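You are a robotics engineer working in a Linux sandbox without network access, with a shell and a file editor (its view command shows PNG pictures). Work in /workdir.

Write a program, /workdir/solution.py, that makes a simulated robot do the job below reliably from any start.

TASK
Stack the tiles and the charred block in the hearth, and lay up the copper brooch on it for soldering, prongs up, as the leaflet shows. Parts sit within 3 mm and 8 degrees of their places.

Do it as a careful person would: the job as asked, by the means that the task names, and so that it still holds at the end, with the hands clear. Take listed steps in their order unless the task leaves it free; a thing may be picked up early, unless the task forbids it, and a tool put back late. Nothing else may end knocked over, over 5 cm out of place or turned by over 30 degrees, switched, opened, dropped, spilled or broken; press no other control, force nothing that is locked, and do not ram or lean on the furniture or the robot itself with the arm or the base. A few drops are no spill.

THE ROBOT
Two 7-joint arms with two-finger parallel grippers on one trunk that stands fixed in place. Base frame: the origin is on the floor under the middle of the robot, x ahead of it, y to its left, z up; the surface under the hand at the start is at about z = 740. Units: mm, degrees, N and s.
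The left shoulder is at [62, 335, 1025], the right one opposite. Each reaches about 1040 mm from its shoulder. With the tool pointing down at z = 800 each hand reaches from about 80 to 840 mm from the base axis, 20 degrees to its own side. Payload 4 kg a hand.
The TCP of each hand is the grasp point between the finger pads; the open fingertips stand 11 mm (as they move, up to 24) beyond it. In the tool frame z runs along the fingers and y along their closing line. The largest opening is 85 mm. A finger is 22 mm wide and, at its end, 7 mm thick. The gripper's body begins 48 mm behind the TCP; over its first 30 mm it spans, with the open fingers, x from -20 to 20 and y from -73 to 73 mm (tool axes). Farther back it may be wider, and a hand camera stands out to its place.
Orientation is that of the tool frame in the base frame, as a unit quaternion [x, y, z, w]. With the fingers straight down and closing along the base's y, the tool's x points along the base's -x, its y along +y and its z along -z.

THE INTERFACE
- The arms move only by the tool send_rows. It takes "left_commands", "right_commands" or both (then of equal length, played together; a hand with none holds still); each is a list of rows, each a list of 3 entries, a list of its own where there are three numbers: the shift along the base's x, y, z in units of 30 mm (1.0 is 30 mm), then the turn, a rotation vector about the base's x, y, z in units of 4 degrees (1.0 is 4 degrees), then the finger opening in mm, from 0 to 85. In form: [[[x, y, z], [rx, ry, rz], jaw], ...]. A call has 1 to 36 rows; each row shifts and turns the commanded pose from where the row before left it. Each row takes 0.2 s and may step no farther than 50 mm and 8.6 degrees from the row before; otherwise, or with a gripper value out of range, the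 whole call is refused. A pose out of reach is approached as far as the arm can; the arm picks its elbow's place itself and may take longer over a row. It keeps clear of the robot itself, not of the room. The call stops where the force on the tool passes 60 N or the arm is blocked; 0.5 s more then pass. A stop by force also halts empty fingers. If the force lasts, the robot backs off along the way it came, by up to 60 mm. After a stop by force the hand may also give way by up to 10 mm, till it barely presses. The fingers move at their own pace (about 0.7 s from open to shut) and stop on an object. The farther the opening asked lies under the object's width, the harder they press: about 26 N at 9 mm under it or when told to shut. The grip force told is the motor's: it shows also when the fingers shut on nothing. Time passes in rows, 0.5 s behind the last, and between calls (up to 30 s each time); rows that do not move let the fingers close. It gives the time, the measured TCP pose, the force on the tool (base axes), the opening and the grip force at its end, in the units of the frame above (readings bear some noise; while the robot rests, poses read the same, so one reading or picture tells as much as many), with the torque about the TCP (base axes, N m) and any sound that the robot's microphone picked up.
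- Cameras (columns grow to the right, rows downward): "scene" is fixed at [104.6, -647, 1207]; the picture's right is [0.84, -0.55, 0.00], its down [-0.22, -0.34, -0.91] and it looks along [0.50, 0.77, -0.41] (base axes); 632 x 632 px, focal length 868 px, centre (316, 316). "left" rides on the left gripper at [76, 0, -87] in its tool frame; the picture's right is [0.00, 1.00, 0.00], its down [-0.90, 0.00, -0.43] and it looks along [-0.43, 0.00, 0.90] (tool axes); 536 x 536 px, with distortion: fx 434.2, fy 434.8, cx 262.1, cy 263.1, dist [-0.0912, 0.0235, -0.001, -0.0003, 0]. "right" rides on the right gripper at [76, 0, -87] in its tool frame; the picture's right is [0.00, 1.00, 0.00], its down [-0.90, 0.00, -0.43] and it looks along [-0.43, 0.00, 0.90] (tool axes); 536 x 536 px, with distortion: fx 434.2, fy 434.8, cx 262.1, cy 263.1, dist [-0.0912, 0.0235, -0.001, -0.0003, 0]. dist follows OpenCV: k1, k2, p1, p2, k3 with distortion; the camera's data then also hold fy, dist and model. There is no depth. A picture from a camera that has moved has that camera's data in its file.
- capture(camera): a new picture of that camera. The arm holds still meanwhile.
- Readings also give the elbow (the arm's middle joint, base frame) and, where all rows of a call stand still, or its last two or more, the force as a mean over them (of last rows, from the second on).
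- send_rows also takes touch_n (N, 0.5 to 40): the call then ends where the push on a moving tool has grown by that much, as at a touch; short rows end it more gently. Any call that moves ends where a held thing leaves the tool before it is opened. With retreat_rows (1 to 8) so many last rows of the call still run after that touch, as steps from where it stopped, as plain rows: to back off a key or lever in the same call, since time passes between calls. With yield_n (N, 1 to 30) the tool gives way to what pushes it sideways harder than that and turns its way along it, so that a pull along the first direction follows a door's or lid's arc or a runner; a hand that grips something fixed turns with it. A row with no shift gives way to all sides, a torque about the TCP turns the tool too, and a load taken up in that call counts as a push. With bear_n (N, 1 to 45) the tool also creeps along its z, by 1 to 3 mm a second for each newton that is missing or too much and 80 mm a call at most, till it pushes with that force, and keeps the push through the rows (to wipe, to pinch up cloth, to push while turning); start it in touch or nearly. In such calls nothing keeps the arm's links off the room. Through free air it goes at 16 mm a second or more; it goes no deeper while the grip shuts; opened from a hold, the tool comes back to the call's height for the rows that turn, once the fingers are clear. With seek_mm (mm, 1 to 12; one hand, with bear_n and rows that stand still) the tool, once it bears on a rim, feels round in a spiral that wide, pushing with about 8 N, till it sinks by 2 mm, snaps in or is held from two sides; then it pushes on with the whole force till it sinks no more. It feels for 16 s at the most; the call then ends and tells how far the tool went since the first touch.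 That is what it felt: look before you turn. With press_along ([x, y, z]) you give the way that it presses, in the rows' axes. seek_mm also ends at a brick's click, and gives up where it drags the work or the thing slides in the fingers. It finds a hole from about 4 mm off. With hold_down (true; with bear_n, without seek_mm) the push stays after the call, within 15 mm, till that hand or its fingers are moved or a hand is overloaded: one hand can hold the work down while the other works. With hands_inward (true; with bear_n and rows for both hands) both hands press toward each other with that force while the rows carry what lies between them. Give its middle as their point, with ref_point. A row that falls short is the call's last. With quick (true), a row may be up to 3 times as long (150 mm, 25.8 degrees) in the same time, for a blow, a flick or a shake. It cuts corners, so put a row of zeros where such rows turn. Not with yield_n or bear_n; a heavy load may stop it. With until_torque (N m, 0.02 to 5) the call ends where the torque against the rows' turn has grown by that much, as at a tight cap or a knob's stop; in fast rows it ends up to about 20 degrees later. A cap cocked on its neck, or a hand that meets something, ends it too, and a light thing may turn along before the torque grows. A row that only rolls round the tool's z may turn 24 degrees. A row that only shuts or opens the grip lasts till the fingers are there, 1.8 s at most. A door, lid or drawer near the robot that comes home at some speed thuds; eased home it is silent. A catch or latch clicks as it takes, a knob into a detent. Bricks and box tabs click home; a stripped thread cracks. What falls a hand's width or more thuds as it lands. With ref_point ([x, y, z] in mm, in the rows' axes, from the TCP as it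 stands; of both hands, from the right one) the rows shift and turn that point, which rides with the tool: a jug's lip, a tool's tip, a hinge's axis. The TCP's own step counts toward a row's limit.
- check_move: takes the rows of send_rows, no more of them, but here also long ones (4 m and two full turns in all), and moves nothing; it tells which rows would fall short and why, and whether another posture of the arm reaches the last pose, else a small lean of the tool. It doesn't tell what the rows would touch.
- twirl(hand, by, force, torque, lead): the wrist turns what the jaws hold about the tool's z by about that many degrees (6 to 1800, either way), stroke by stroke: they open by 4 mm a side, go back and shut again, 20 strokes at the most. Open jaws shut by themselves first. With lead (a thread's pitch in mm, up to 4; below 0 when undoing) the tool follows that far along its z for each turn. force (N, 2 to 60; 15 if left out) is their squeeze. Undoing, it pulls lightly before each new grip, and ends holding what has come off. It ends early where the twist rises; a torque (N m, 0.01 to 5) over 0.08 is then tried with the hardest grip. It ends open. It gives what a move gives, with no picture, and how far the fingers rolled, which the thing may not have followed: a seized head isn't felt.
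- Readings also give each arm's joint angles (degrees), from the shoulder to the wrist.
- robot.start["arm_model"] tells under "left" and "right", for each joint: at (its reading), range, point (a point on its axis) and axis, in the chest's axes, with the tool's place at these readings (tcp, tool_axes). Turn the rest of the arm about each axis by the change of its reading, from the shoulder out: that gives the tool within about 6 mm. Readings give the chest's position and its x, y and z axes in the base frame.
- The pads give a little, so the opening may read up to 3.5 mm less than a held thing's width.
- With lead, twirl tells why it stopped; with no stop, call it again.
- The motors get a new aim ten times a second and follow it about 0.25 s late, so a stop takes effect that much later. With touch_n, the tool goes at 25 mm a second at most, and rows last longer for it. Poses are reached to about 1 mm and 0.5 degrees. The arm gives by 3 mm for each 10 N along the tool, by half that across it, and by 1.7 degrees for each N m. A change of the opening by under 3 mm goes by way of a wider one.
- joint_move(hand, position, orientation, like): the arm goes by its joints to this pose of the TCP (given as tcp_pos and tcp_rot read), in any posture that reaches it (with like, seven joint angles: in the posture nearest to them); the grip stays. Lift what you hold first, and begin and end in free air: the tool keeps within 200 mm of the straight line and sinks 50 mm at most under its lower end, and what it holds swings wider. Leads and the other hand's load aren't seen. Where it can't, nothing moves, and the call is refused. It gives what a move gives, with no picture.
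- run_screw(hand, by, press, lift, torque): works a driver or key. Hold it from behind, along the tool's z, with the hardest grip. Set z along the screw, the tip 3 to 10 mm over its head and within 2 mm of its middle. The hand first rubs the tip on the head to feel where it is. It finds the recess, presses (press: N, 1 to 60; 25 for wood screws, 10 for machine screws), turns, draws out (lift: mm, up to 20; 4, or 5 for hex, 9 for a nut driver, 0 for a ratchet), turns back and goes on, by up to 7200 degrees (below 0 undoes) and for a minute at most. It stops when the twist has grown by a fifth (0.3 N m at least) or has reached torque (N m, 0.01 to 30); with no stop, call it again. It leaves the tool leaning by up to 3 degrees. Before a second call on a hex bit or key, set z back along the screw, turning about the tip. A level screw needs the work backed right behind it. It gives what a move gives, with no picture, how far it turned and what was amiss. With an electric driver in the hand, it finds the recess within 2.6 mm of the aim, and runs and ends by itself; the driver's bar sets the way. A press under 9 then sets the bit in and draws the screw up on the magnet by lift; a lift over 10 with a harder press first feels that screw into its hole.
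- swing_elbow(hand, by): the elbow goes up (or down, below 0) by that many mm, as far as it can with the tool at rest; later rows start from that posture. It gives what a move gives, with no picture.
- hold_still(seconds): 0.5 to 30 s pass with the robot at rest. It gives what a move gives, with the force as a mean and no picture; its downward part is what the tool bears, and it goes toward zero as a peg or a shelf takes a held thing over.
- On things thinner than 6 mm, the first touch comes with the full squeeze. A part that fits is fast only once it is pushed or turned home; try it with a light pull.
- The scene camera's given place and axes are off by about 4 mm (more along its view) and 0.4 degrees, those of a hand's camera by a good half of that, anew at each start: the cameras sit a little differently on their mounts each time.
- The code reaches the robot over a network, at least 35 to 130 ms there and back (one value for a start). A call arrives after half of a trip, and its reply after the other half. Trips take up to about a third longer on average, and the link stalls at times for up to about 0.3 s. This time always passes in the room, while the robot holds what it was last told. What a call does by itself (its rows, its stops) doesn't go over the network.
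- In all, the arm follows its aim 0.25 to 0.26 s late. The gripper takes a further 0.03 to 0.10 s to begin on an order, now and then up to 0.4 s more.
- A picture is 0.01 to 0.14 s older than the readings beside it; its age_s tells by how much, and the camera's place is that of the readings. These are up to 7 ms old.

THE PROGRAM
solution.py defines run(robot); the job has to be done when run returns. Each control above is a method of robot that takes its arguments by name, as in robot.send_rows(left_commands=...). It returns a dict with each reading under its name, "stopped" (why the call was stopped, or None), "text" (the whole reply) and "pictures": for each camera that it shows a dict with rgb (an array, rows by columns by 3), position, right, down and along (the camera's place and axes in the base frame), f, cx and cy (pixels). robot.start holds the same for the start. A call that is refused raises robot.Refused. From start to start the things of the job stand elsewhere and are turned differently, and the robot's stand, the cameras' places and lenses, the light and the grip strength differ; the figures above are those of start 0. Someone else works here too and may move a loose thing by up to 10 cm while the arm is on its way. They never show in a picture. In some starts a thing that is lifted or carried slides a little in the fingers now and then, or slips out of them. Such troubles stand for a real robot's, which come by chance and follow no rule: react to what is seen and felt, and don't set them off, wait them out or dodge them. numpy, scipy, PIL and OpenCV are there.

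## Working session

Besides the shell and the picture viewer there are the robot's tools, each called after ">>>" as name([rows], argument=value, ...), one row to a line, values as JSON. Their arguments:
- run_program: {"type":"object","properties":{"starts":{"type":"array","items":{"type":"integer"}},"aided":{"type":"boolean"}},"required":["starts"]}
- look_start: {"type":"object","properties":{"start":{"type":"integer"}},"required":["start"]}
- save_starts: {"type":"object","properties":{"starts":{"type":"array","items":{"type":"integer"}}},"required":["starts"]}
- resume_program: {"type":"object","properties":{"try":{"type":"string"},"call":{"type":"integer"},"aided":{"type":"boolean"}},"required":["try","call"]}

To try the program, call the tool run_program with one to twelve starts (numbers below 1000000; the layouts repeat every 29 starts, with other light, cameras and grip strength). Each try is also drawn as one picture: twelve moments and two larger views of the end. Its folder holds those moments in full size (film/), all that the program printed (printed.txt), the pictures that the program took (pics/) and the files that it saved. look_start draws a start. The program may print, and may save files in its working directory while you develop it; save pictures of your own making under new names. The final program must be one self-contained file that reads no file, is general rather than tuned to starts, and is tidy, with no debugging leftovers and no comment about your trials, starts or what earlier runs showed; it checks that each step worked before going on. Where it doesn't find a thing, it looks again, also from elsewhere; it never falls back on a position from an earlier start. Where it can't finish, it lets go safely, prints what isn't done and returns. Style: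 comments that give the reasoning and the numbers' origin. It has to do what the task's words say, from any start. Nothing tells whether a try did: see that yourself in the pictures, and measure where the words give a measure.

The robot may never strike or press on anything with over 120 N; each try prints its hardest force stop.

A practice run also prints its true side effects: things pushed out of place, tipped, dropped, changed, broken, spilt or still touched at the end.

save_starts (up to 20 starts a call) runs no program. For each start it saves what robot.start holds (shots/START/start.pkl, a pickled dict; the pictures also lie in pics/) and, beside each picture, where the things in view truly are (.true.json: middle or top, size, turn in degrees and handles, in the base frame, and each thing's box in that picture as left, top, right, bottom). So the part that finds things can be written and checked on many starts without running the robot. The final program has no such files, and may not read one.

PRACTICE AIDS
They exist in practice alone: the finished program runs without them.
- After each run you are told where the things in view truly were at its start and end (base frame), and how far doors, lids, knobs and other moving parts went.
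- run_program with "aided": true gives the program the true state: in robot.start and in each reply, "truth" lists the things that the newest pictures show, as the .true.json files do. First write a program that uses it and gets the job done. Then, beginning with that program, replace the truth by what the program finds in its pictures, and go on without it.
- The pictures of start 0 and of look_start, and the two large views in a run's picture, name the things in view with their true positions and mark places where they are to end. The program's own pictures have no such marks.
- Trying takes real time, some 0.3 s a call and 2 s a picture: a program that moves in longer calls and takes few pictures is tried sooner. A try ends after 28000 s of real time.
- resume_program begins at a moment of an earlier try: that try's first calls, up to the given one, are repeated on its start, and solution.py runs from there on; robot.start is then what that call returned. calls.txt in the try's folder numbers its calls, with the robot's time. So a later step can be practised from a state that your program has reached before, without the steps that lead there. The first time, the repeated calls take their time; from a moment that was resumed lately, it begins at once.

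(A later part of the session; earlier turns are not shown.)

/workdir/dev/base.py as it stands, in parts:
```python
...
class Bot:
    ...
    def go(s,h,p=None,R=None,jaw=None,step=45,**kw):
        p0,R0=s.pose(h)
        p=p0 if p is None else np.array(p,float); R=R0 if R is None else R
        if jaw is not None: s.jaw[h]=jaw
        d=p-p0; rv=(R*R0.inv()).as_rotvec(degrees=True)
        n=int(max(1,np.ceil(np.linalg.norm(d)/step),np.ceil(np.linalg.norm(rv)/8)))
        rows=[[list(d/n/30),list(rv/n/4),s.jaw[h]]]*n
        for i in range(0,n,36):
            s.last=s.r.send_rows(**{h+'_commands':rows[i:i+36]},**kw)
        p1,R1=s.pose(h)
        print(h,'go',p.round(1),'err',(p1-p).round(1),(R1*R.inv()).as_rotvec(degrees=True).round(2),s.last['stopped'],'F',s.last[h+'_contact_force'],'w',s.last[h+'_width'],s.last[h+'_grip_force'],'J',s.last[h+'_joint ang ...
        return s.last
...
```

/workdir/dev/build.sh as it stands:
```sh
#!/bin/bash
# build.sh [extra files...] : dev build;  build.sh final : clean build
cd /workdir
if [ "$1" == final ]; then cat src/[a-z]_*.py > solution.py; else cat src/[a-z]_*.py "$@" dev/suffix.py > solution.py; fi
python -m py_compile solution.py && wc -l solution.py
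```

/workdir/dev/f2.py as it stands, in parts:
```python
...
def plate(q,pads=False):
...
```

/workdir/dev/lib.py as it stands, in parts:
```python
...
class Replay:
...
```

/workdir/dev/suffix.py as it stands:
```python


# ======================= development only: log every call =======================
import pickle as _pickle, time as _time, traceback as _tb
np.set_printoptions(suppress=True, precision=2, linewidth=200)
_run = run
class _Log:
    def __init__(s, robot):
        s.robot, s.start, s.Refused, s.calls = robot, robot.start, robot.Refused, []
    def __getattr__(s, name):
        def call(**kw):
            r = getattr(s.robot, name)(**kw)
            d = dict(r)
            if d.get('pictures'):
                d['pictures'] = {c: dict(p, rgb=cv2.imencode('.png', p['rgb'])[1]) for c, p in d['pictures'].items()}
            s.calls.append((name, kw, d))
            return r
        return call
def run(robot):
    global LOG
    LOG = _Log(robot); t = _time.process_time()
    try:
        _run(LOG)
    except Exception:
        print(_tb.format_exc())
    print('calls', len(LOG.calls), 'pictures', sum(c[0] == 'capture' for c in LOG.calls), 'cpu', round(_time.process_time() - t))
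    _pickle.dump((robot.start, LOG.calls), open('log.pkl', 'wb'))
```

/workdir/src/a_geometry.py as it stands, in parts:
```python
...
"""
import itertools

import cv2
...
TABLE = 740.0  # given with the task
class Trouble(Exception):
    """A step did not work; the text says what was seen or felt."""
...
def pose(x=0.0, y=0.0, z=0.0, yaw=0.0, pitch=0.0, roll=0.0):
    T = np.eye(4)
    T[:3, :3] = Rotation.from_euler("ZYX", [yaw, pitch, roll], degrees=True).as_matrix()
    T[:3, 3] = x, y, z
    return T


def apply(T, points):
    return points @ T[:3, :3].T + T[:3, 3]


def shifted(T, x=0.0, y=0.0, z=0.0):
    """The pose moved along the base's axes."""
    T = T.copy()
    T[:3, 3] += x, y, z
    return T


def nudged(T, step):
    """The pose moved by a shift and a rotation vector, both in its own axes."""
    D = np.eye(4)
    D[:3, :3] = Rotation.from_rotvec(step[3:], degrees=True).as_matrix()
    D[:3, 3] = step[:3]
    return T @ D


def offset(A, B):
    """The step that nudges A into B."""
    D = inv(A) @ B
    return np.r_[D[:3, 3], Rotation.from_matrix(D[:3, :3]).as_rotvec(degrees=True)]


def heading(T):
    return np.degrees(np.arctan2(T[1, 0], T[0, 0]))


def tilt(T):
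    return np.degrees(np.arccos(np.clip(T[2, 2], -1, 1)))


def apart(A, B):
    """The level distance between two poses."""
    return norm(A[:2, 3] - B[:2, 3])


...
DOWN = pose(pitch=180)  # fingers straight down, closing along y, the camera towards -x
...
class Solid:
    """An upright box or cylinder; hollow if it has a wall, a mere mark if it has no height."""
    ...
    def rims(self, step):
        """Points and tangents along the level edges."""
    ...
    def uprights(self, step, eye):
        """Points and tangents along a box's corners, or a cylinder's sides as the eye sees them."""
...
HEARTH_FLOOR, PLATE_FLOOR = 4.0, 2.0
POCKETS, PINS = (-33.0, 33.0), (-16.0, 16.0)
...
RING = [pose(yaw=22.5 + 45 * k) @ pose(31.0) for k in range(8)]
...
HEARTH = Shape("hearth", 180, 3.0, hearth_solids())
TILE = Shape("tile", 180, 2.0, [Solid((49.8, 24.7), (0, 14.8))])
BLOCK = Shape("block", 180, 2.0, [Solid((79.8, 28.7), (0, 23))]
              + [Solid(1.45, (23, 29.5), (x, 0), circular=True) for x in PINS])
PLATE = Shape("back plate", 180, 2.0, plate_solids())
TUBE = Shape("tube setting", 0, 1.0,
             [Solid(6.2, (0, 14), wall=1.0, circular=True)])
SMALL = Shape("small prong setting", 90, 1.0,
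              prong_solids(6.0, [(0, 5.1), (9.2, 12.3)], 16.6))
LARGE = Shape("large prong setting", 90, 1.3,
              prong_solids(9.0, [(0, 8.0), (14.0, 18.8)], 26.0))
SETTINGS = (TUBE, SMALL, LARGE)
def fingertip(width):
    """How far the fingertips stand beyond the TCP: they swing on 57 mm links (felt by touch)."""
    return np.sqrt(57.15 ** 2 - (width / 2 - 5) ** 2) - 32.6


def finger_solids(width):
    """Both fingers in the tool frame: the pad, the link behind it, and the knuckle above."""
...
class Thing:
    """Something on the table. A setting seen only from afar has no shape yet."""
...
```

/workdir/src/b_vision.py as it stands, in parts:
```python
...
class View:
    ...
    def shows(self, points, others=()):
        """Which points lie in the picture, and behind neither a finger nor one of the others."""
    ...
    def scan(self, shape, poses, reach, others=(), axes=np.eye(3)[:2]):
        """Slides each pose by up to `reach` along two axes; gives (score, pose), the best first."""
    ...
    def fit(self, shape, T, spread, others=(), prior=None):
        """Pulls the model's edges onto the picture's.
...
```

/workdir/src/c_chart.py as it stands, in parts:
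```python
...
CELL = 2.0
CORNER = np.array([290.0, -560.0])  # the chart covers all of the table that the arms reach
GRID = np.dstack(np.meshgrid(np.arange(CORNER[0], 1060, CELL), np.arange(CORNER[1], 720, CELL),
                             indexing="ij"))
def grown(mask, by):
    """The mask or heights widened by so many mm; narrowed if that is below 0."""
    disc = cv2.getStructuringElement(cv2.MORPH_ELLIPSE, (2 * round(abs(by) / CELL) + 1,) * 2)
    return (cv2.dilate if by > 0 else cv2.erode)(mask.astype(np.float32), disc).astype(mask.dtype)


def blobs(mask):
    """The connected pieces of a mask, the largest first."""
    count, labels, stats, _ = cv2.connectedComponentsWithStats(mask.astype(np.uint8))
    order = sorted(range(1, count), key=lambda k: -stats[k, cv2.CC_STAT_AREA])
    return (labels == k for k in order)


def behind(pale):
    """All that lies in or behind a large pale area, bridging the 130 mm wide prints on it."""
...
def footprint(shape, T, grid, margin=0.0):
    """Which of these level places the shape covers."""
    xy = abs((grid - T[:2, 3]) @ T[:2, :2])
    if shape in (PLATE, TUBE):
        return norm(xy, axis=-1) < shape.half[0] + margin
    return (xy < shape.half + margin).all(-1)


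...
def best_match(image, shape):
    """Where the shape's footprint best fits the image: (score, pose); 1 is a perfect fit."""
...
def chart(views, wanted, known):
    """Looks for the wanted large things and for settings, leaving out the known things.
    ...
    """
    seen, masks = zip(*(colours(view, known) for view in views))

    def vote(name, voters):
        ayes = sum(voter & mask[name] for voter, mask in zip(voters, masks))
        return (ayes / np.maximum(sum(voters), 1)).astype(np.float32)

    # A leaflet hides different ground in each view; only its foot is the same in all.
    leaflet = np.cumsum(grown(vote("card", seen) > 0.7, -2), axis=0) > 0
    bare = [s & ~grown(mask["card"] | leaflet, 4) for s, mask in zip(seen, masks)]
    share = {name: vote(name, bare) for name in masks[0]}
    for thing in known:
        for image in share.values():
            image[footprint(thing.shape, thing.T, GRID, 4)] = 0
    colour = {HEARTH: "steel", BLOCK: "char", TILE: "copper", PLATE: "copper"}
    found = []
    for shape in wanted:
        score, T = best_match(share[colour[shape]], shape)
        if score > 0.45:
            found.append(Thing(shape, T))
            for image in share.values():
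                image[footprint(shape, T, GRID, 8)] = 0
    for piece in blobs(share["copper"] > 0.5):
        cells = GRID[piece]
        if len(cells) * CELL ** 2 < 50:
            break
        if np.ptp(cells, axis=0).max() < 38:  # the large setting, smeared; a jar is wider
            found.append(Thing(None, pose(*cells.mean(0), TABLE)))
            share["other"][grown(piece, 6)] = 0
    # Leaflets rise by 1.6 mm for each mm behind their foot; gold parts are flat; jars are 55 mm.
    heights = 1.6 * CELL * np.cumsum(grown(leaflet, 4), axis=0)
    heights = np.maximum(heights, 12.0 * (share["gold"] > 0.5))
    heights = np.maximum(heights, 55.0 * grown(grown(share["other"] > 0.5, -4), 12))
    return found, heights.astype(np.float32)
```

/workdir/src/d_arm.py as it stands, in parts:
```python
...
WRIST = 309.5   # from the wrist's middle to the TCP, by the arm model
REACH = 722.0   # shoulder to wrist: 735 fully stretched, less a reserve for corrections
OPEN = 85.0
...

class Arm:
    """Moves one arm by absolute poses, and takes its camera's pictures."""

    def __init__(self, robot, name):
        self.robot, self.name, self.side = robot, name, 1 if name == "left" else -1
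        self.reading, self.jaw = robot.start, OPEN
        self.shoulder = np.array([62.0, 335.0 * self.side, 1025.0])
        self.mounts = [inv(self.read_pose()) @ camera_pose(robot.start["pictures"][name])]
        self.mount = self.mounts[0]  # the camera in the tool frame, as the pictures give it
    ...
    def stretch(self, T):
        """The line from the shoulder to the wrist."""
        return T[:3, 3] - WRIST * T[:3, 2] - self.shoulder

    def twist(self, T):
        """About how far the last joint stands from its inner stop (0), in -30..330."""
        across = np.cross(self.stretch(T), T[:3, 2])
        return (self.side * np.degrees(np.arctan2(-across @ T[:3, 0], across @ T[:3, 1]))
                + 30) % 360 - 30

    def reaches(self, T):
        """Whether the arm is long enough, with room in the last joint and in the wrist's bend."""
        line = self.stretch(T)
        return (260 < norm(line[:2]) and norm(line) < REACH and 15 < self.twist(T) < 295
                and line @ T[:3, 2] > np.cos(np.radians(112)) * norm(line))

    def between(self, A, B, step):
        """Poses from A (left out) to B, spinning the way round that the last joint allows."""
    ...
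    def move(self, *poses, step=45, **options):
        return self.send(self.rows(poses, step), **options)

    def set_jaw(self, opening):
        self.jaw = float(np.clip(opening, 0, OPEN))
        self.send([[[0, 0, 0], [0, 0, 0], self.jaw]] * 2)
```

View /workdir/view/a.png

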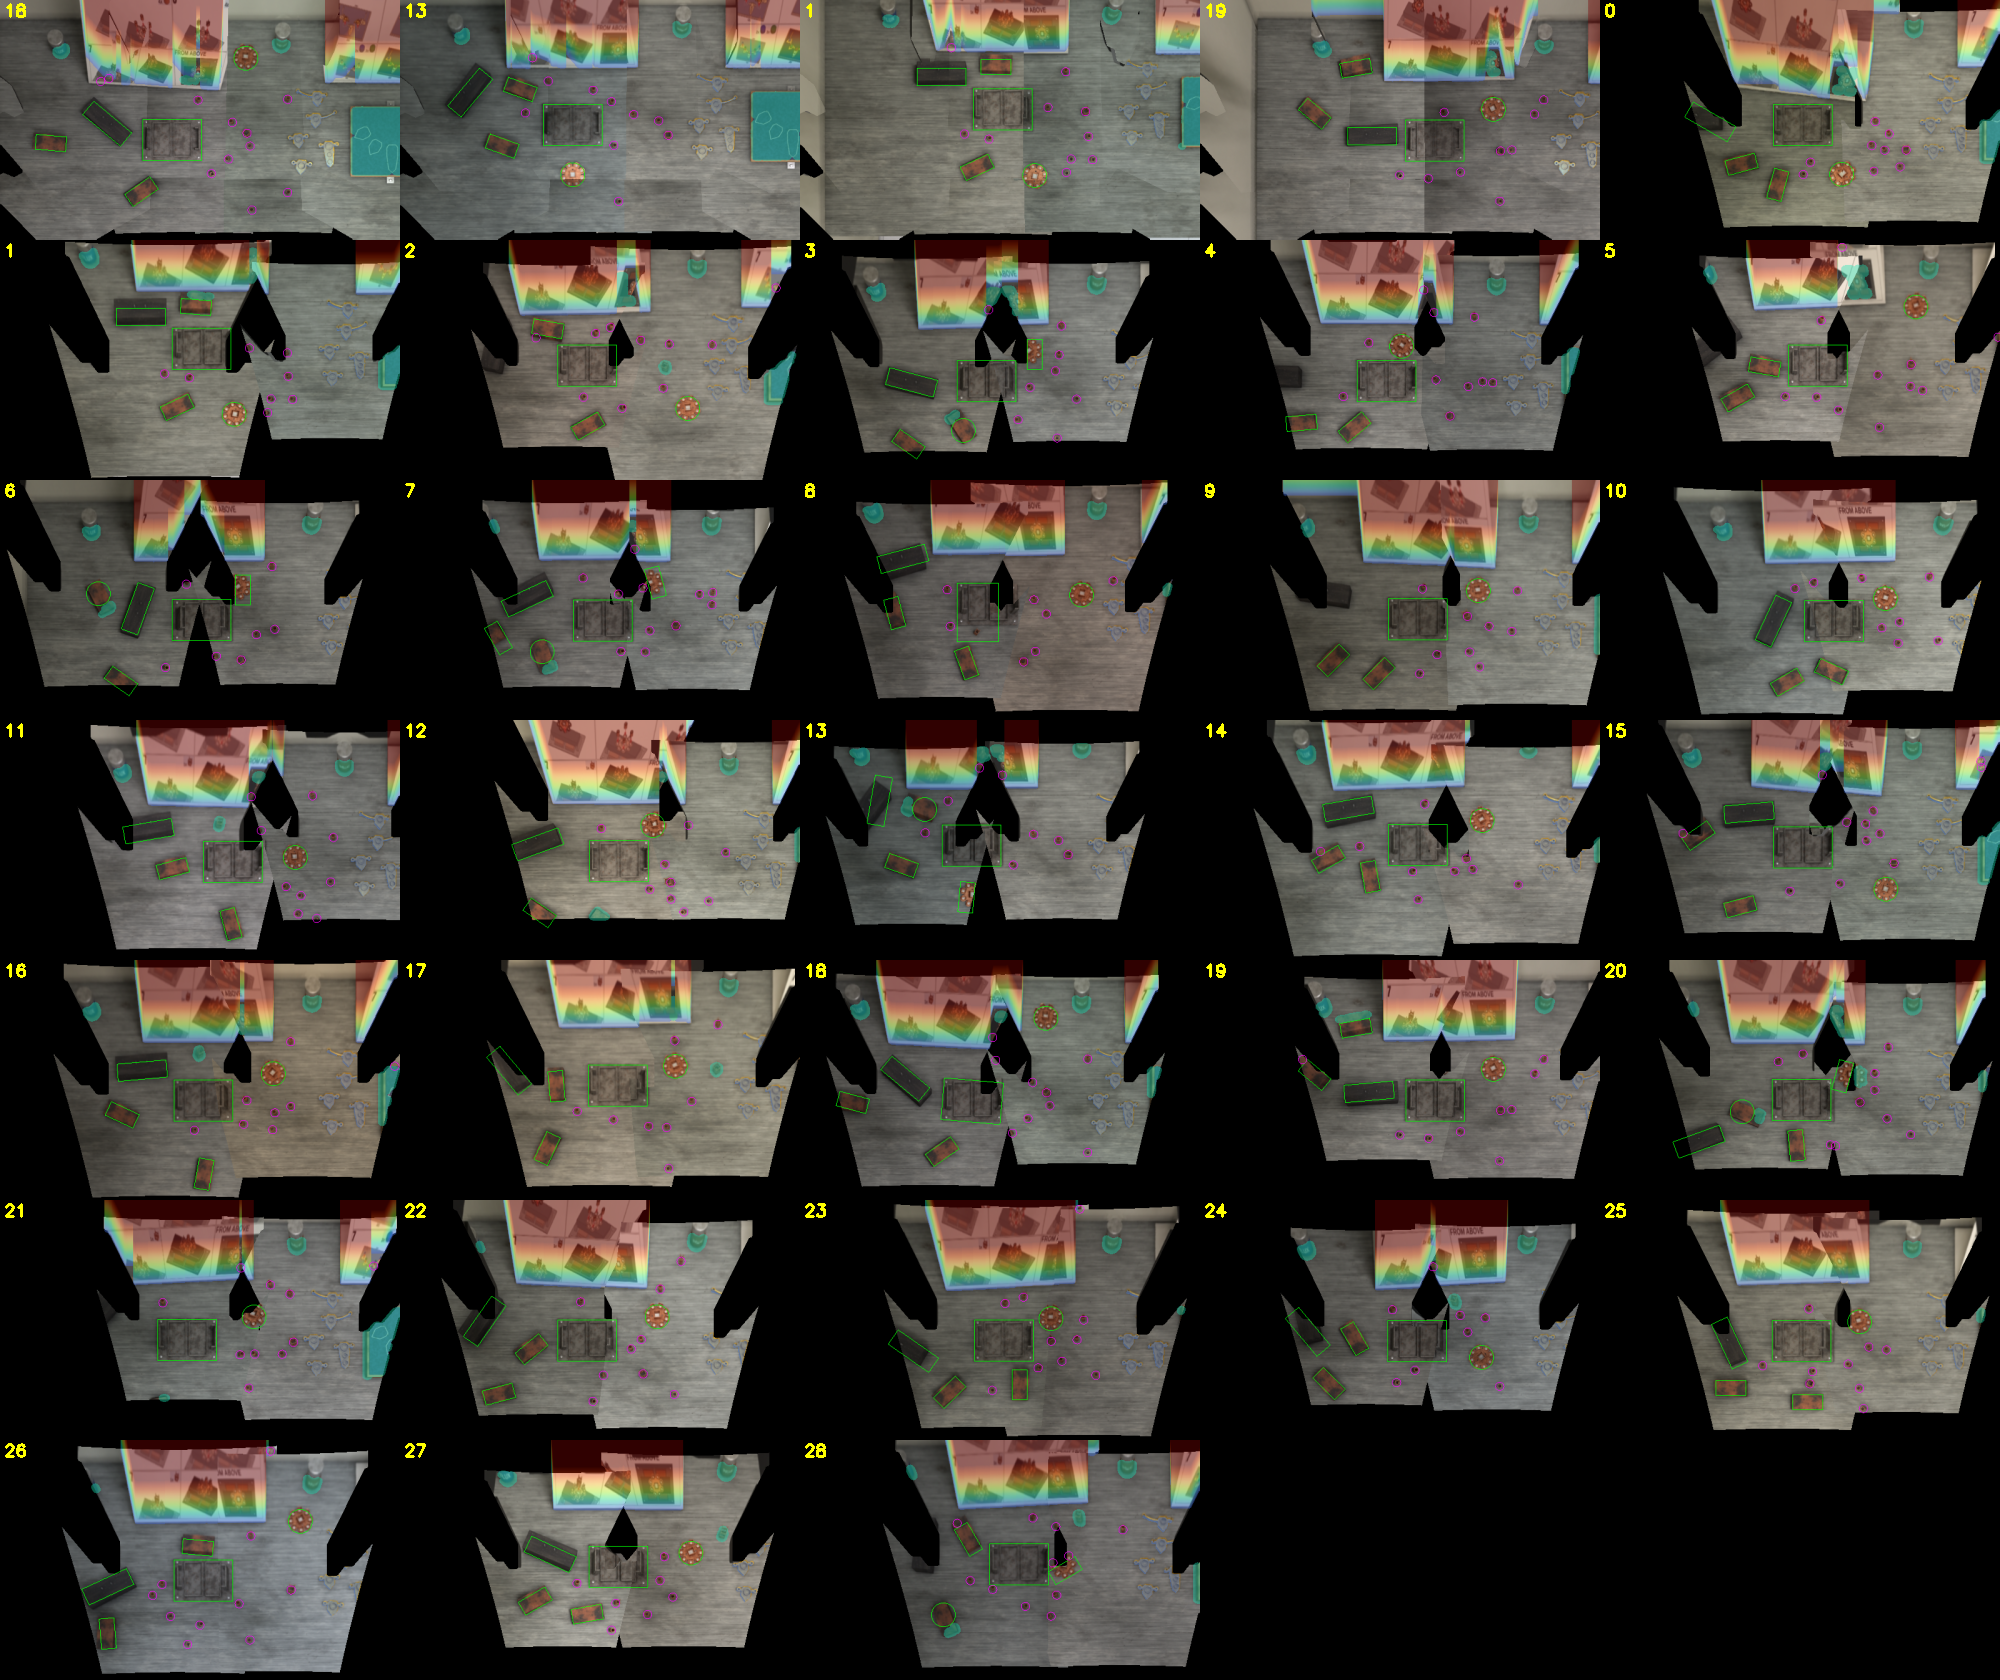

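```bash
cd /workdir && python - <<'EOF'
s=open('src/c_chart.py').read()
s=s.replace('''leaflet = np.cumsum(grown(vote("card", seen) > 0.7, -2), axis=0) > 0''','''leaflet = behind(vote("card", seen) > 0.65)''')
a=s.index('    found = []\n    for shape in wanted'); b=s.index('    for piece in blobs(share["copper"]')
s=s[:a]+'''    found, wanted = [], list(wanted)
    while wanted:  # the best match first, since a tile half fits the plate and the plate a tile
        score, T, shape = max((best_match(share[colour[shape]], shape) + (shape,)
                               for shape in set(wanted)), key=lambda match: match[0])
        if score < 0.45:
            break
        wanted.remove(shape)
        found.append(Thing(shape, T))
        for image in share.values():
            image[footprint(shape, T, GRID, 8)] = 0
'''+s[b:]
s=s.replace('''        if np.ptp(cells, axis=0).max() < 38:  # the large setting, smeared; a jar is wider
''','''        sides = cv2.minAreaRect(cells.astype(np.float32))[1]
        if min(sides) < 32 and max(sides) < 50:  # the large setting, smeared; a jar is wider
''')
s+='''
def relief(ground, things):
    """Heights over the table: the ground with these things on it."""
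    heights = ground.copy()
    corners = np.array(list(itertools.product((-1, 1), (-1, 1), (0, 1))))
    boxes = [apply(thing.T @ s.frame, corners * (*s.half, s.z[1] - s.z[0]) + (0, 0, s.z[0]))
             for thing in things for s in (thing.shape or LARGE).solids]
    for box in sorted(boxes, key=lambda box: box[:, 2].max()):
        cells = np.round((box[:, 1::-1] - CORNER[::-1]) / CELL).astype(np.int32)
        cv2.fillConvexPoly(heights, cv2.convexHull(cells), float(box[:, 2].max() - TABLE))
    return np.maximum(heights, ground)


def clearance(points, heights):
    """How high the lowest of the points stands over what lies under it."""
    i, j = np.clip(np.round((points[:, :2] - CORNER) / CELL).astype(int),
                   0, np.array(heights.shape) - 1).T
    return (points[:, 2] - TABLE - heights[i, j]).min()

'''
open('src/c_chart.py','w').write(s)
s=open('src/d_arm.py').read()
s=s.replace('''class Arm:''','''@functools.lru_cache(None)
def hand_points(width):
    """Points on the hand's outline in the tool frame: palm, body, camera, plug, wrist."""
    solids = finger_solids(width) + [
        Solid((20, 73), (-78, -48)), Solid(40, (-200, -78), circular=True),
        Solid((36, 18), (-120, -72), (68, 0)), Solid((10, 20), (-120, -65), (-40, 0)),
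        Solid((40, 48), (-168, -138), (40, 0)), Solid(48, (-WRIST, -200), circular=True)]
    far = np.array([1e3, 0, 0])
    return np.vstack([edges for s in solids for edges in (s.rims(6), s.uprights(6, far))])[:, :3]


class Arm:''')
s=s.replace("15 < self.twist(T) < 295","25 < self.twist(T) < 300")
open('src/d_arm.py','w').write(s)
s=open('src/a_geometry.py').read()
s=s.replace("import itertools\n","import functools\nimport itertools\n")
open('src/a_geometry.py','w').write(s)
EOF
cat > src/e_job.py <<'EOF'

# ---------------------------------------------------------------------------- the job

class Fitting:
    """How one kind of part is held and where it goes."""

    def __init__(self, parent, seats, width, tips, gap, rim, play):
        self.parent, self.seats = parent, seats  # the seats are poses on the parent
        self.width = width  # across the fingers, which close along the part's y
        self.tips = tips    # the fingertips' height over the part's underside
        self.gap = gap      # the room for each finger to open in, at the seat
        self.rim = rim      # how high above the seat the part catches if it misses
        self.play = play    # how far it may be off and still go in


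def turned(seats, turns=(0, 180)):
    return [seat @ pose(yaw=turn) for seat in seats for turn in turns]


# In the leaflet's order. The fingertips stay above each seat's rim. On the ring the fingers
# close along the radius, where the neighbours leave room; on the plate, across the pins' line.
RING_SEATS = [shifted(seat, z=PLATE_FLOOR) for seat in turned(RING, (90,))]
FITTINGS = {
    TILE: Fitting(HEARTH, turned(pose(x, 0, HEARTH_FLOOR, 90) for x in POCKETS),
                  width=49.6, tips=7.5, gap=3.0, rim=4.0, play=1.5),
    BLOCK: Fitting(HEARTH, turned([pose(z=HEARTH_FLOOR + 15)]),
                   width=57.6, tips=8.0, gap=6.0, rim=7.5, play=1.5),
    PLATE: Fitting(BLOCK, turned([pose(z=23)]), width=21.2, tips=3.8, gap=1.7, rim=8.0, play=0.8),
    TUBE: Fitting(PLATE, turned(RING_SEATS[0::2]),
                  width=12.5, tips=7.0, gap=2.2, rim=4.0, play=0.5),
    SMALL: Fitting(PLATE, turned(RING_SEATS[1::2]),
                   width=12.0, tips=7.0, gap=2.2, rim=4.0, play=0.5),
    LARGE: Fitting(PLATE, turned([pose(z=PLATE_FLOOR)], range(0, 360, 90)),
                   width=18.0, tips=12.0, gap=2.0, rim=8.0, play=0.5),
}
STEPS = [TILE] * 2 + [BLOCK, PLATE] + [TUBE] * 4 + [SMALL] * 4 + [LARGE]
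ON_TABLE = (3, 3, 0.15, 0.1, 0.1, 5)  # the spread of a pose that only slides and turns
FOUND = 0.3                           # edges agree by under 0.2 by chance


def grasp(shape, pitch=0.0, skew=0.0):
    """The tool's pose in the part's frame, leaning by `pitch` about the closing line."""
    fitting = FITTINGS[shape]
    # A leaning pad's corner (11 mm from its middle) must stay off the table and the plate.
    floor = PLATE_FLOOR if shape is PLATE else 0.0
    height = max(fitting.tips, floor + 1.8 + 11 * abs(np.sin(np.radians(pitch))))
    return pose(z=height, yaw=skew, pitch=pitch) @ DOWN @ pose(z=-fingertip(fitting.width))


def opening(shape, skew=0.0):
    """The opening with which the fingers go down beside a part on the table."""
    fitting, angle = FITTINGS[shape], np.radians(abs(skew))
    room = fitting.gap if shape is PLATE else 4.5
    return fitting.width / np.cos(angle) + 22 * np.tan(angle) + 2 * room


class Job:
    def __init__(self, robot):
        self.arms = [Arm(robot, "left"), Arm(robot, "right")]
        self.busy = None   # the arm that is out over the table
        self.loose = []    # the parts on the table
        self.stack = []    # the hearth and the parts that are in place
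        self.ground = np.zeros(GRID.shape[:2], np.float32)  # the heights of all else
        self.table = TABLE

    def placed(self, shape):
        return [thing for thing in self.stack if thing.shape is shape]

    def others(self, *but):
        """The known things that may stand in a camera's way."""
        return [thing for thing in self.stack + self.loose
                if thing.measured and thing not in but]

    def heights(self, margin, *but):
        things = [thing for thing in self.stack + self.loose if thing not in but]
        return grown(relief(self.ground, things), margin)

    # ------------------------------------------------------------------ moving about

    def travel(self, arm, goal):
        """Takes the hand to the goal, over all that stands on the way."""
        if self.busy not in (None, arm):
            self.park(self.busy)
        self.busy = arm
        points = hand_points(round(max(arm.width, arm.jaw)))
        if arm.held:
            points = np.vstack([points, apply(arm.grip, arm.held.shape.rims[:, :3])])
        # Any loose thing may have been moved, so the way leads over the tallest (31 mm) anywhere.
        heights = np.maximum(self.heights(16, arm.held), 28)
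        path = [arm.tool] + arm.between(arm.tool, goal, 25)
        lifts = np.array([max(0, 9 - clearance(apply(T, points), heights)) for T in path])
        steps = np.arange(len(path))
        lifts = (lifts - 18 * abs(steps[:, None] - steps)).max(1)  # ramps, not steps
        stopped = arm.move(*(shifted(T, z=lift) for T, lift in zip(path, lifts)),
                           step=32 if arm.held else 45)
        if not stopped and lifts[-1] > 0.5:
            stopped = arm.move(goal, step=5, touch_n=3)
        if stopped:
            raise Trouble(f"the {arm.name} hand was stopped on its way: {stopped}")
        if norm(offset(arm.tool, goal)) > 10:
            raise Trouble(f"the {arm.name} arm fell short of its goal")

    def park(self, arm):
        self.travel(arm, pose(370, 350 * arm.side, TABLE + 220, 50 * arm.side) @ DOWN)
        self.busy = None

    def viewpoints(self, arm, point, distance):
        """Tool poses whose camera looks at the point from 20 to 45 degrees off the vertical."""
        heights, found = self.heights(16), []
        for pitch, yaw in itertools.product((0, -10, -20, 45, 55), range(0, 360, 15)):
            turn = pose(yaw=yaw, pitch=pitch) @ DOWN
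            camera = turn @ arm.mount
            T = shifted(turn, *point - distance * camera[:3, 2] - camera[:3, 3])
            if arm.reaches(T) and clearance(apply(T, hand_points(OPEN)), heights) > 20:
                found.append(T)
        return found

    def effort(self, arm, T):
        """A rough cost of going there, in mm of travel."""
        return (apart(arm.tool, T) + abs(arm.twist(T) - arm.twist(arm.tool))
                + 3 * tilt(T @ DOWN) + 300 * (self.busy not in (None, arm)))

    def look_at(self, point, distance):
        choices = [(arm, T) for arm in self.arms for T in self.viewpoints(arm, point, distance)]
        if not choices:
            raise Trouble(f"no camera can be brought over {point.round()}")
        arm, T = min(choices, key=lambda choice: self.effort(*choice))
        arm.jaw = OPEN
        self.travel(arm, T)
        return arm.look()

    # ------------------------------------------------------------------ finding things

    def survey(self):
        """Charts the table anew from 320 mm above it, which is over the leaflet's top."""
        views = []
        for arm in sorted(self.arms, key=lambda arm: arm is not self.busy):
            arm.jaw = OPEN
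            for x, y, yaw in ((430, 110, 0), (600, 110, 5), (600, 330, 30), (430, 330, 30)):
                self.travel(arm, pose(x, y * arm.side, TABLE + 320, yaw * arm.side) @ DOWN)
                views.append(arm.look())
        self.busy = None  # both hands now stand high and apart
        wanted = [shape for shape in [HEARTH] + STEPS if shape not in SETTINGS][len(self.stack):]
        found, self.ground = chart(views, wanted, self.stack)
        self.stack += [thing for thing in found if thing.shape is HEARTH]
        self.loose = [thing for thing in found if thing.shape is not HEARTH]
        for thing in self.loose:
            thing.T[2, 3] = self.table

    def calibrate(self):
        """Finds how each camera really sits, from pictures of the hearth from many sides."""
        hearth, sightings = self.stack[0], []
        for arm in self.arms[::-1]:
            taken = []
            for distance in (290, 200, 270, 190):
                choices = self.viewpoints(arm, hearth.T[:3, 3], distance)
                if not choices:
                    continue
                taken.append(max(choices, key=lambda T: min(
                    (norm(T[:3, :3] - U[:3, :3]) for U in taken), default=-self.effort(arm, T))))
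                self.travel(arm, taken[-1])
                view = arm.look()
                turns = np.arange(-4, 4.1, 0.8) if not sightings else (-0.8, 0, 0.8)
                found = view.scan(HEARTH, [hearth.T @ pose(yaw=turn) for turn in turns], 8)
                score, T, weight = view.fit(HEARTH, found[0][1], (4, 4, 4, 1, 1, 2))
                note('calib', view, HEARTH, T, score)
                if score > FOUND:
                    hearth.T = pose(*T[:2, 3], TABLE, heading(T))
                    sightings.append((self.arms.index(arm), view.T, T, np.linalg.cholesky(weight).T))
        if len(sightings) < 3:
            raise Trouble("the hearth could not be measured")

        def misfit(x):
            # The task gives the mounts' errors: about 2.5 mm and 0.25 degrees.
            return np.concatenate(
                [root @ offset(inv(camera) @ T, inv(nudged(camera, x[6 * k:6 * k + 6]))
                               @ pose(*x[12:])) for k, camera, T, root in sightings]
                + [x[:12] / np.tile(np.repeat((2.5, 0.3), 3), 2), [x[14] - TABLE]])

        result = least_squares(misfit, np.r_[np.zeros(12), hearth.T[:3, 3], heading(hearth.T)],
                               loss="soft_l1", f_scale=2.0)
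        x = result.x
        note('calibrated', x, result.fun)
        self.arms[0].askew, self.arms[1].askew = x[:6], x[6:12]
        hearth.T, hearth.measured, self.table = pose(*x[12:]), True, x[14]

    def identify(self, view, thing):
        """Tells a charted thing's kind and exact pose from a close picture, if it can."""
        others, found = self.others(thing), []
        for shape in [thing.shape] if thing.shape else SETTINGS:
            turns = {TUBE: [0], SMALL: range(0, 90, 9), LARGE: range(0, 90, 6),
                     PLATE: range(0, 90, 2)}.get(shape, np.arange(-6, 6.1, 0.75))
            best = view.scan(shape, [thing.T @ pose(yaw=turn) for turn in turns], 7, others)[:2]
            if shape is PLATE and best:  # only its two holes tell one quarter turn from the next
                T = view.fit(shape, best[0][1], ON_TABLE, others)[1]
                best = [(0, T), (0, T @ pose(yaw=90))]
            found += [view.fit(shape, T, ON_TABLE, others)[:2] + (shape,) for _, T in best]
        score, T, shape = max(found, key=lambda f: f[0], default=(0, None, None))
        note('identify', view, shape, T, score, [(f[2].name[:5], round(f[0], 2)) for f in found])
        if score > FOUND:
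            thing.shape, thing.T, thing.measured = shape, T, True
        return score > FOUND

    def inspect(self, thing):
        """Takes a close look at a charted thing, and at the settings that show beside it."""
        distance = 160 if thing.shape in (None, PLATE) else 230
        view = self.look_at(thing.T[:3, 3] + (0, 0, 7), distance)
        if not self.identify(view, thing):
            self.loose.remove(thing)
        for other in self.loose:
            around = other.T[:3, 3] + 25 * np.r_[np.eye(3), -np.eye(3)[:2]]
            if (other.shape is None and norm(other.T[:3, 3] - view.T[:3, 3]) < 220
                    and view.shows(around, self.others()).all()):
                self.identify(view, other)

    def find(self, shape):
        """A measured part of this kind, the one nearest to the hearth."""
        while True:
            fitting = [t for t in self.loose
                       if t.shape is shape or (t.shape is None and shape in SETTINGS)]
            if not fitting:
                raise Trouble(f"no {shape.name} was found")
            thing = min(fitting, key=lambda t: (not t.measured, apart(t.T, self.stack[0].T)))
            if thing.measured:
                return thing
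            self.inspect(thing)

    def remeasure(self, view, thing, reach, spread=ON_TABLE, turns=(0,)):
        """Fits a known thing anew; tells whether it is still about there."""
        others = self.others(thing)
        found = view.scan(thing.shape, [thing.T @ pose(yaw=turn) for turn in turns], reach, others)
        score, T = 0, thing.T
        if found:
            score, T, _ = view.fit(thing.shape, found[0][1], spread, others, prior=thing.T)
        note('remeasure', view, thing.shape, T, score, offset(thing.T, T))
        if score > FOUND:
            thing.T = T
        return score > FOUND

    # ------------------------------------------------------------------ planning

    def grasps(self, part, pitches, skews=(0,)):
        """The ways to pick the part: (cost, arm, turn of the part's frame, pitch, skew)."""
        shape, found = part.shape, []
        near, wide = self.heights(3, part), self.heights(10, part)
        for turn, pitch, skew in itertools.product(range(0, 360, shape.period or 15), pitches, skews):
            T = part.T @ pose(yaw=turn) @ grasp(shape, pitch, skew)
            arms = [arm for arm in self.arms if arm.reaches(T) and arm.reaches(shifted(T, z=35))]
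            if not arms:
                continue
            points = apply(T, hand_points(round(opening(shape, skew))))
            if skew:  # the fingers turn the part into line as they close
                swung = part.T @ pose(z=1, yaw=skew)
                points = np.vstack([points, apply(swung, shape.rims[:, :3])])
            if clearance(points, near) > 0:
                cost = 12 * abs(pitch) + 20 * abs(skew) + 300 * (clearance(points, wide) < 0)
                found += [(cost + 0.3 * self.effort(arm, T), arm, turn, pitch, skew) for arm in arms]
        return sorted(found, key=lambda way: way[0])

    def seats(self, arm, shape, grip):
        """The free seats that the arm reaches with this grip, as poses on their parent."""
        fitting, ground = FITTINGS[shape], grown(self.ground, 8)
        parent, found = self.placed(fitting.parent)[0], []
        for seat in fitting.seats:
            T = parent.T @ seat @ inv(grip)
            if (all(apart(parent.T @ seat, thing.T) > 10 for thing in self.placed(shape))
                    and arm.reaches(T) and arm.reaches(shifted(T, z=40))
                    and clearance(apply(T, hand_points(round(fitting.width))), ground) > 5):
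                found.append(seat)
        return sorted(found, key=lambda seat: self.effort(arm, parent.T @ seat @ inv(grip)))

    def spot(self, arm):
        """A free place for the held part, from which an upright hand can take it to its seat."""
        part, hearth = arm.held, self.stack[0].T
        builders = [a for a in self.arms if self.seats(a, part.shape, inv(grasp(part.shape)))]
        near = self.heights(10, part)
        room = CELL * cv2.distanceTransform((near == 0).astype(np.uint8), cv2.DIST_L2, 5)
        free = (room > norm(part.shape.half) + 15) & (GRID[..., 0] > 390)
        places = sorted(GRID[::8, ::8][free[::8, ::8]], key=lambda xy: (
            norm(xy - part.T[:2, 3]) + 1.2 * norm(xy - hearth[:2, 3])))
        for xy in places:
            if not any(norm(a.stretch(pose(*xy, TABLE + 50) @ DOWN)) < REACH - 25
                       for a in builders or self.arms):
                continue
            for turn in sorted(range(-180, 180, 20), key=abs):
                place = pose(*xy, self.table, heading(part.T) + turn)
                T = place @ inv(arm.grip)
                if arm.reaches(T) and arm.reaches(shifted(T, z=40)) and clearance(
                        apply(T, hand_points(round(opening(part.shape)))), near) > 0:
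                    return place
        raise Trouble(f"there is no room to set the {part.shape.name} down")

    # ------------------------------------------------------------------ handling

    def pick(self, part, arm, turn, pitch, skew):
        shape, fitting = part.shape, FITTINGS[part.shape]
        part.T = part.T @ pose(yaw=turn)  # it looks the same so, and now lies as the grasp wants
        hold = grasp(shape, pitch, skew)
        note('PICK', shape.name, arm.name, part.T[:2, 3], turn, pitch, skew)
        arm.jaw = opening(shape, skew)
        self.travel(arm, shifted(part.T @ hold, z=shape.height + 6))
        if not self.remeasure(arm.look(), part, 5, turns=(-2, -1, 0, 1, 2)):
            raise Trouble(f"the {shape.name} is no longer where it was")
        goal = part.T @ hold
        if arm.move(shifted(goal, z=shape.height), goal, step=2, touch_n=2):
            raise Trouble(f"the fingers touched something on their way down to the {shape.name}")
        note('at depth', offset(goal, arm.tool))
        arm.set_jaw(fitting.width - 9)
        note('closed', arm.width, arm.reading[arm.name + '_grip_force'], arm.reading[arm.name + '_contact_force'])
        # The pads give, so that the opening reads up to 3.5 mm less than the part's width.
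        if not -4.5 < arm.width - fitting.width < 1.5:
            raise Trouble(f"the fingers shut to {arm.width:.1f} mm on the {shape.name}")
        view = arm.look()
        T = arm.tool @ inv(grasp(shape, pitch))
        part.T = pose(*T[:2, 3], self.table, heading(T))
        if not self.remeasure(view, part, 4 + abs(skew) / 3, (2, 2, 0.2, 0.3, 0.3, 2), (-1, 0, 1)):
            raise Trouble(f"the {shape.name} does not show between the fingers")
        arm.held, arm.grip = part, inv(arm.tool) @ part.T

    def check_grip(self, arm, view):
        """Measures the held part anew, since it may have slid or turned between the pads."""
        part = arm.held
        expected = part.T = arm.tool @ arm.grip
        others = self.others(part)
        found = view.scan(part.shape, [expected @ pose(pitch=p) for p in (0, -4, 4, -8, 8)], 4, others,
                          axes=expected[:3, 1:3].T)
        if not found:
            raise Trouble(f"the {part.shape.name} does not show between the fingers")
        score, T, _ = view.fit(part.shape, found[0][1], (0.3, 0.3, 0.5, 0.5, 3, 1), others, prior=expected)
        note('grip', view, part.shape, T, score, offset(expected, T), arm.width)
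        if score < FOUND:
            raise Trouble(f"the {part.shape.name} does not show between the fingers")
        part.T, arm.grip = T, inv(arm.tool) @ T

    def lower(self, arm, place, beyond=1.5):
        """Lowers the held part onto the place till it touches; gives how high above it that is."""
        above = (arm.tool @ arm.grip)[2, 3] - place[2, 3]
        goal = place @ inv(arm.grip)
        # Rows of 0.6 mm keep the push to a few N in the 0.25 s that a stop takes.
        stopped = arm.move(shifted(goal, z=above - 1.2), shifted(goal, z=-beyond),
                           step=0.6, touch_n=1.5)
        note('lowered', offset(place, arm.tool @ arm.grip), arm.reading[arm.name + '_contact_force'], stopped and stopped[:40])
        if arm.width < FITTINGS[arm.held.shape].width - 5:
            raise Trouble(f"the {arm.held.shape.name} slipped from the fingers")
        return (arm.tool @ arm.grip)[2, 3] - place[2, 3]

    def let_go(self, arm, gap):
        part = arm.held
        part.T = arm.tool @ arm.grip
        arm.set_jaw(FITTINGS[part.shape].width + 2 * gap)
        arm.held = None
        arm.move(shifted(arm.tool, z=4), shifted(arm.tool, z=part.shape.height + 12), step=8)

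    def set_down(self, arm):
        part = arm.held
        place = self.spot(arm)
        note('SET DOWN', place[:2, 3])
        self.travel(arm, shifted(place, z=37) @ inv(arm.grip))
        self.check_grip(arm, arm.look())
        if arm.move(shifted(place, z=6) @ inv(arm.grip), step=4, touch_n=2):
            raise Trouble(f"the {part.shape.name} touched something above the table")
        self.lower(arm, place, beyond=3)
        self.let_go(arm, (opening(part.shape) - FITTINGS[part.shape].width) / 2)
        part.T = pose(*part.T[:2, 3], self.table, heading(part.T))

    def seat(self, arm, seat):
        """Brings the held part into the seat and leaves it there."""
        part, fitting = arm.held, FITTINGS[arm.held.shape]
        parent = self.placed(fitting.parent)[0]
        note('SEAT', part.shape.name, arm.name)
        self.travel(arm, shifted(parent.T @ seat, z=fitting.rim + 24) @ inv(arm.grip))
        for attempt in range(4):
            for look in range(5):
                view = arm.look()
                self.check_grip(arm, view)
                if not self.remeasure(view, parent, 2, (1.5, 1.5, 0.3, 0.15, 0.15, 1)):
                    raise Trouble(f"the {parent.shape.name} does not show")
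                place = parent.T @ seat
                miss = offset(place, part.T)
                note('miss', miss)
                if miss[2] < fitting.rim + 6 and norm(miss[:2]) < 0.6 * fitting.play:
                    break
                # The arm ignores steps under 0.7 mm, so each correction comes with one in height.
                height = fitting.rim + (2.5 if miss[2] > fitting.rim + 3.3 else 4)
                if arm.move(shifted(place, z=height) @ inv(arm.grip), step=3, touch_n=2):
                    note('touched on the way')
            if self.lower(arm, place) < fitting.rim / 2 - 0.4:
                break
            arm.move(shifted(arm.tool, z=3.5), step=2)
        else:
            raise Trouble(f"the {part.shape.name} did not go into its seat")
        self.let_go(arm, fitting.gap)
        self.loose.remove(part)
        self.stack.append(part)
        part.T = place
        self.remeasure(arm.look(), part, 2, (1, 1, 0.3, 0.3, 0.3, 2))

    def fit_in(self, shape):
        """One step of the leaflet."""
        for _ in range(4):
            part = self.find(shape)
            upright = inv(grasp(shape))
            direct = [way for way in self.grasps(part, (0,)) if self.seats(way[1], shape, upright)]
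            # What no upright hand can take to its seat is first brought nearer by a leaning one.
            ways = direct or self.grasps(part, range(-50, 56, 5),
                                         (0, -15, 15, -28, 28) if shape in (TILE, BLOCK) else (0,))
            if not ways:
                raise Trouble(f"neither hand can get at the {shape.name}")
            arm = ways[0][1]
            self.pick(part, *ways[0][1:])
            seats = self.seats(arm, shape, arm.grip) if direct else []
            if seats:
                return self.seat(arm, seats[0])
            self.set_down(arm)
        raise Trouble(f"the {shape.name} cannot be brought to its seat")

    def recover(self):
        """Leaves nothing in the fingers and lifts the hand clear."""
        arm = self.busy
        if arm is None:
            return
        if arm.held and arm.width > FITTINGS[arm.held.shape].width - 5:
            self.set_down(arm)
        arm.held = None
        arm.set_jaw(max(arm.jaw, arm.width + 6))
        arm.move(shifted(arm.tool, z=50), step=15)

    def work(self):
        self.survey()
        self.calibrate()
        troubles = 0
        while len(self.stack) <= len(STEPS) and troubles < 4:
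            try:
                self.fit_in(STEPS[len(self.stack) - 1])
            except Trouble as trouble:
                print(f"Looking again, since {trouble}.")
                troubles += 1
                self.recover()
                self.survey()
        if self.busy:
            self.park(self.busy)


def run(robot):
    Job(robot).work()
EOF
cat > dev/note.py <<'EOF'


NOTES = []
def note(tag, *args):
    log = globals().get('LOG'); n = (len(log.calls) if hasattr(log, 'robot') else log.n) if log else 0
    out = []
    if args and isinstance(args[0], View):
        view, shape, T, score = args[:4]
        if globals().get('KEEP') and shape: NOTES.append((n, tag, view, shape, T, score))
        if shape: out = [shape.name[:5], np.r_[T[:3, 3], heading(T)].round(2), 's=%.2f' % score]
        args = args[4:]
    if not globals().get('QUIET'): print('%3d' % n, tag, *out, *[a.round(2) if isinstance(a, np.ndarray) else a for a in args], file=globals().get('NOTEFILE'))
EOF
cat >> dev/lib.py <<'EOF'
exec(open('/workdir/dev/note.py').read())
def replay(runname,quiet=False):
    global LOG,KEEP,QUIET
    LOG=Replay(runname); KEEP=True; QUIET=quiet; NOTES.clear(); job=Job(LOG)
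    try: job.work()
    except End as e: print('END',e)
    return job
EOF
python - <<'EOF'
s=open('/workdir/dev/suffix.py').read()
s=s.replace("    global LOG\n","    global LOG, NOTEFILE\n    NOTEFILE = open('notes.txt', 'w', buffering=1)\n")
open('/workdir/dev/suffix.py','w').write(s)
EOF
dev/build.sh dev/note.py
```

```text
1137 solution.py
```

>>> run_program(starts=[0])

```text
start 0: the program ran to its end; ended at 606 s after 426 calls; force stops 0; side effects: none; picture: runs/008_start0/film.png
truly, at the start (base frame, mm): clay hearth tile middle [466.0, 149.0, 747.0], turned 73.0 degrees; clay hearth tile middle [531.0, 265.0, 747.0], turned -166.0 degrees; pinned charred block middle [671.0, 407.0, 755.0], turned 90.0 degrees; brooch back plate middle [502.0, -55.0, 745.0], turned 42.0 degrees; round tube setting middle [539.0, 46.0, 747.0], turned -105.0 degrees; small prong setting middle [521.0, -238.0, 749.0], turned 74.0 degrees; round tube setting middle [629.0, -202.0, 747.0], turned 156.0 degrees; small prong setting middle [668.0, -159.0, 749.0], turned 79.0 degrees; round tube setting middle [499.0, 69.0, 747.0], turned -129.0 degrees; small prong setting middle [509.0, -154.0, 749.0], turned -142.0 degrees; round tube setting middle [576.0, -188.0, 747.0], turned -136.0 degrees; small prong setting middle [591.0, -147.0, 749.0], turned 103.0 degrees; large prong setting middle [574.0, -258.0, 753.0], turned 95.0 degrees; link plate middle [570.0, -345.0, 744.0], turned -96.0 degrees; link plate middle [655.0, -336.0, 744.0], turned -85.0 degrees; long pendant plate middle [612.0, -434.0, 745.0], turned -86.0 degrees
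truly, at the end (base frame, mm): clay hearth tile middle [659.0, 104.0, 751.0], turned 90.0 degrees; clay hearth tile middle [660.0, 37.0, 751.0], turned 90.0 degrees; pinned charred block middle [660.0, 71.0, 774.0], turned 90.0 degrees; brooch back plate middle [660.0, 70.0, 788.0], turned 90.0 degrees; round tube setting middle [632.0, 58.0, 792.0], turned -83.0 degrees; small prong setting middle [521.0, -238.0, 749.0], turned 74.0 degrees; round tube setting middle [648.0, 98.0, 792.0], turned 163.0 degrees; small prong setting middle [631.0, 82.0, 793.0], turned 157.0 degrees; round tube setting middle [689.0, 82.0, 792.0], turned -121.0 degrees; small prong setting middle [556.0, -84.0, 749.0], turned -100.0 degrees; round tube setting middle [672.0, 41.0, 792.0], turned 157.0 degrees; small prong setting middle [689.0, 58.0, 793.0], turned 157.0 degrees; large prong setting middle [574.0, -258.0, 753.0], turned 95.0 degrees; link plate middle [570.0, -345.0, 744.0], turned -96.0 degrees; long pendant plate middle [612.0, -434.0, 745.0], turned -86.0 degrees; link plate middle [655.0, -336.0, 744.0], turned -85.0 degrees
Looking again, since the left hand was stopped on its way: stopped in row 9 (left hand): the held thing left the tool; the commanded pose is now the measured one.
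Looking again, since the fingers shut to 16.8 mm on the tube setting.
Looking again, since the tube setting did not go into its seat.
Looking again, since the left hand was stopped on its way: stopped in row 14 (left hand): the held thing left the tool; the commanded pose is now the measured one.
calls 426 pictures 165 cpu 36
```

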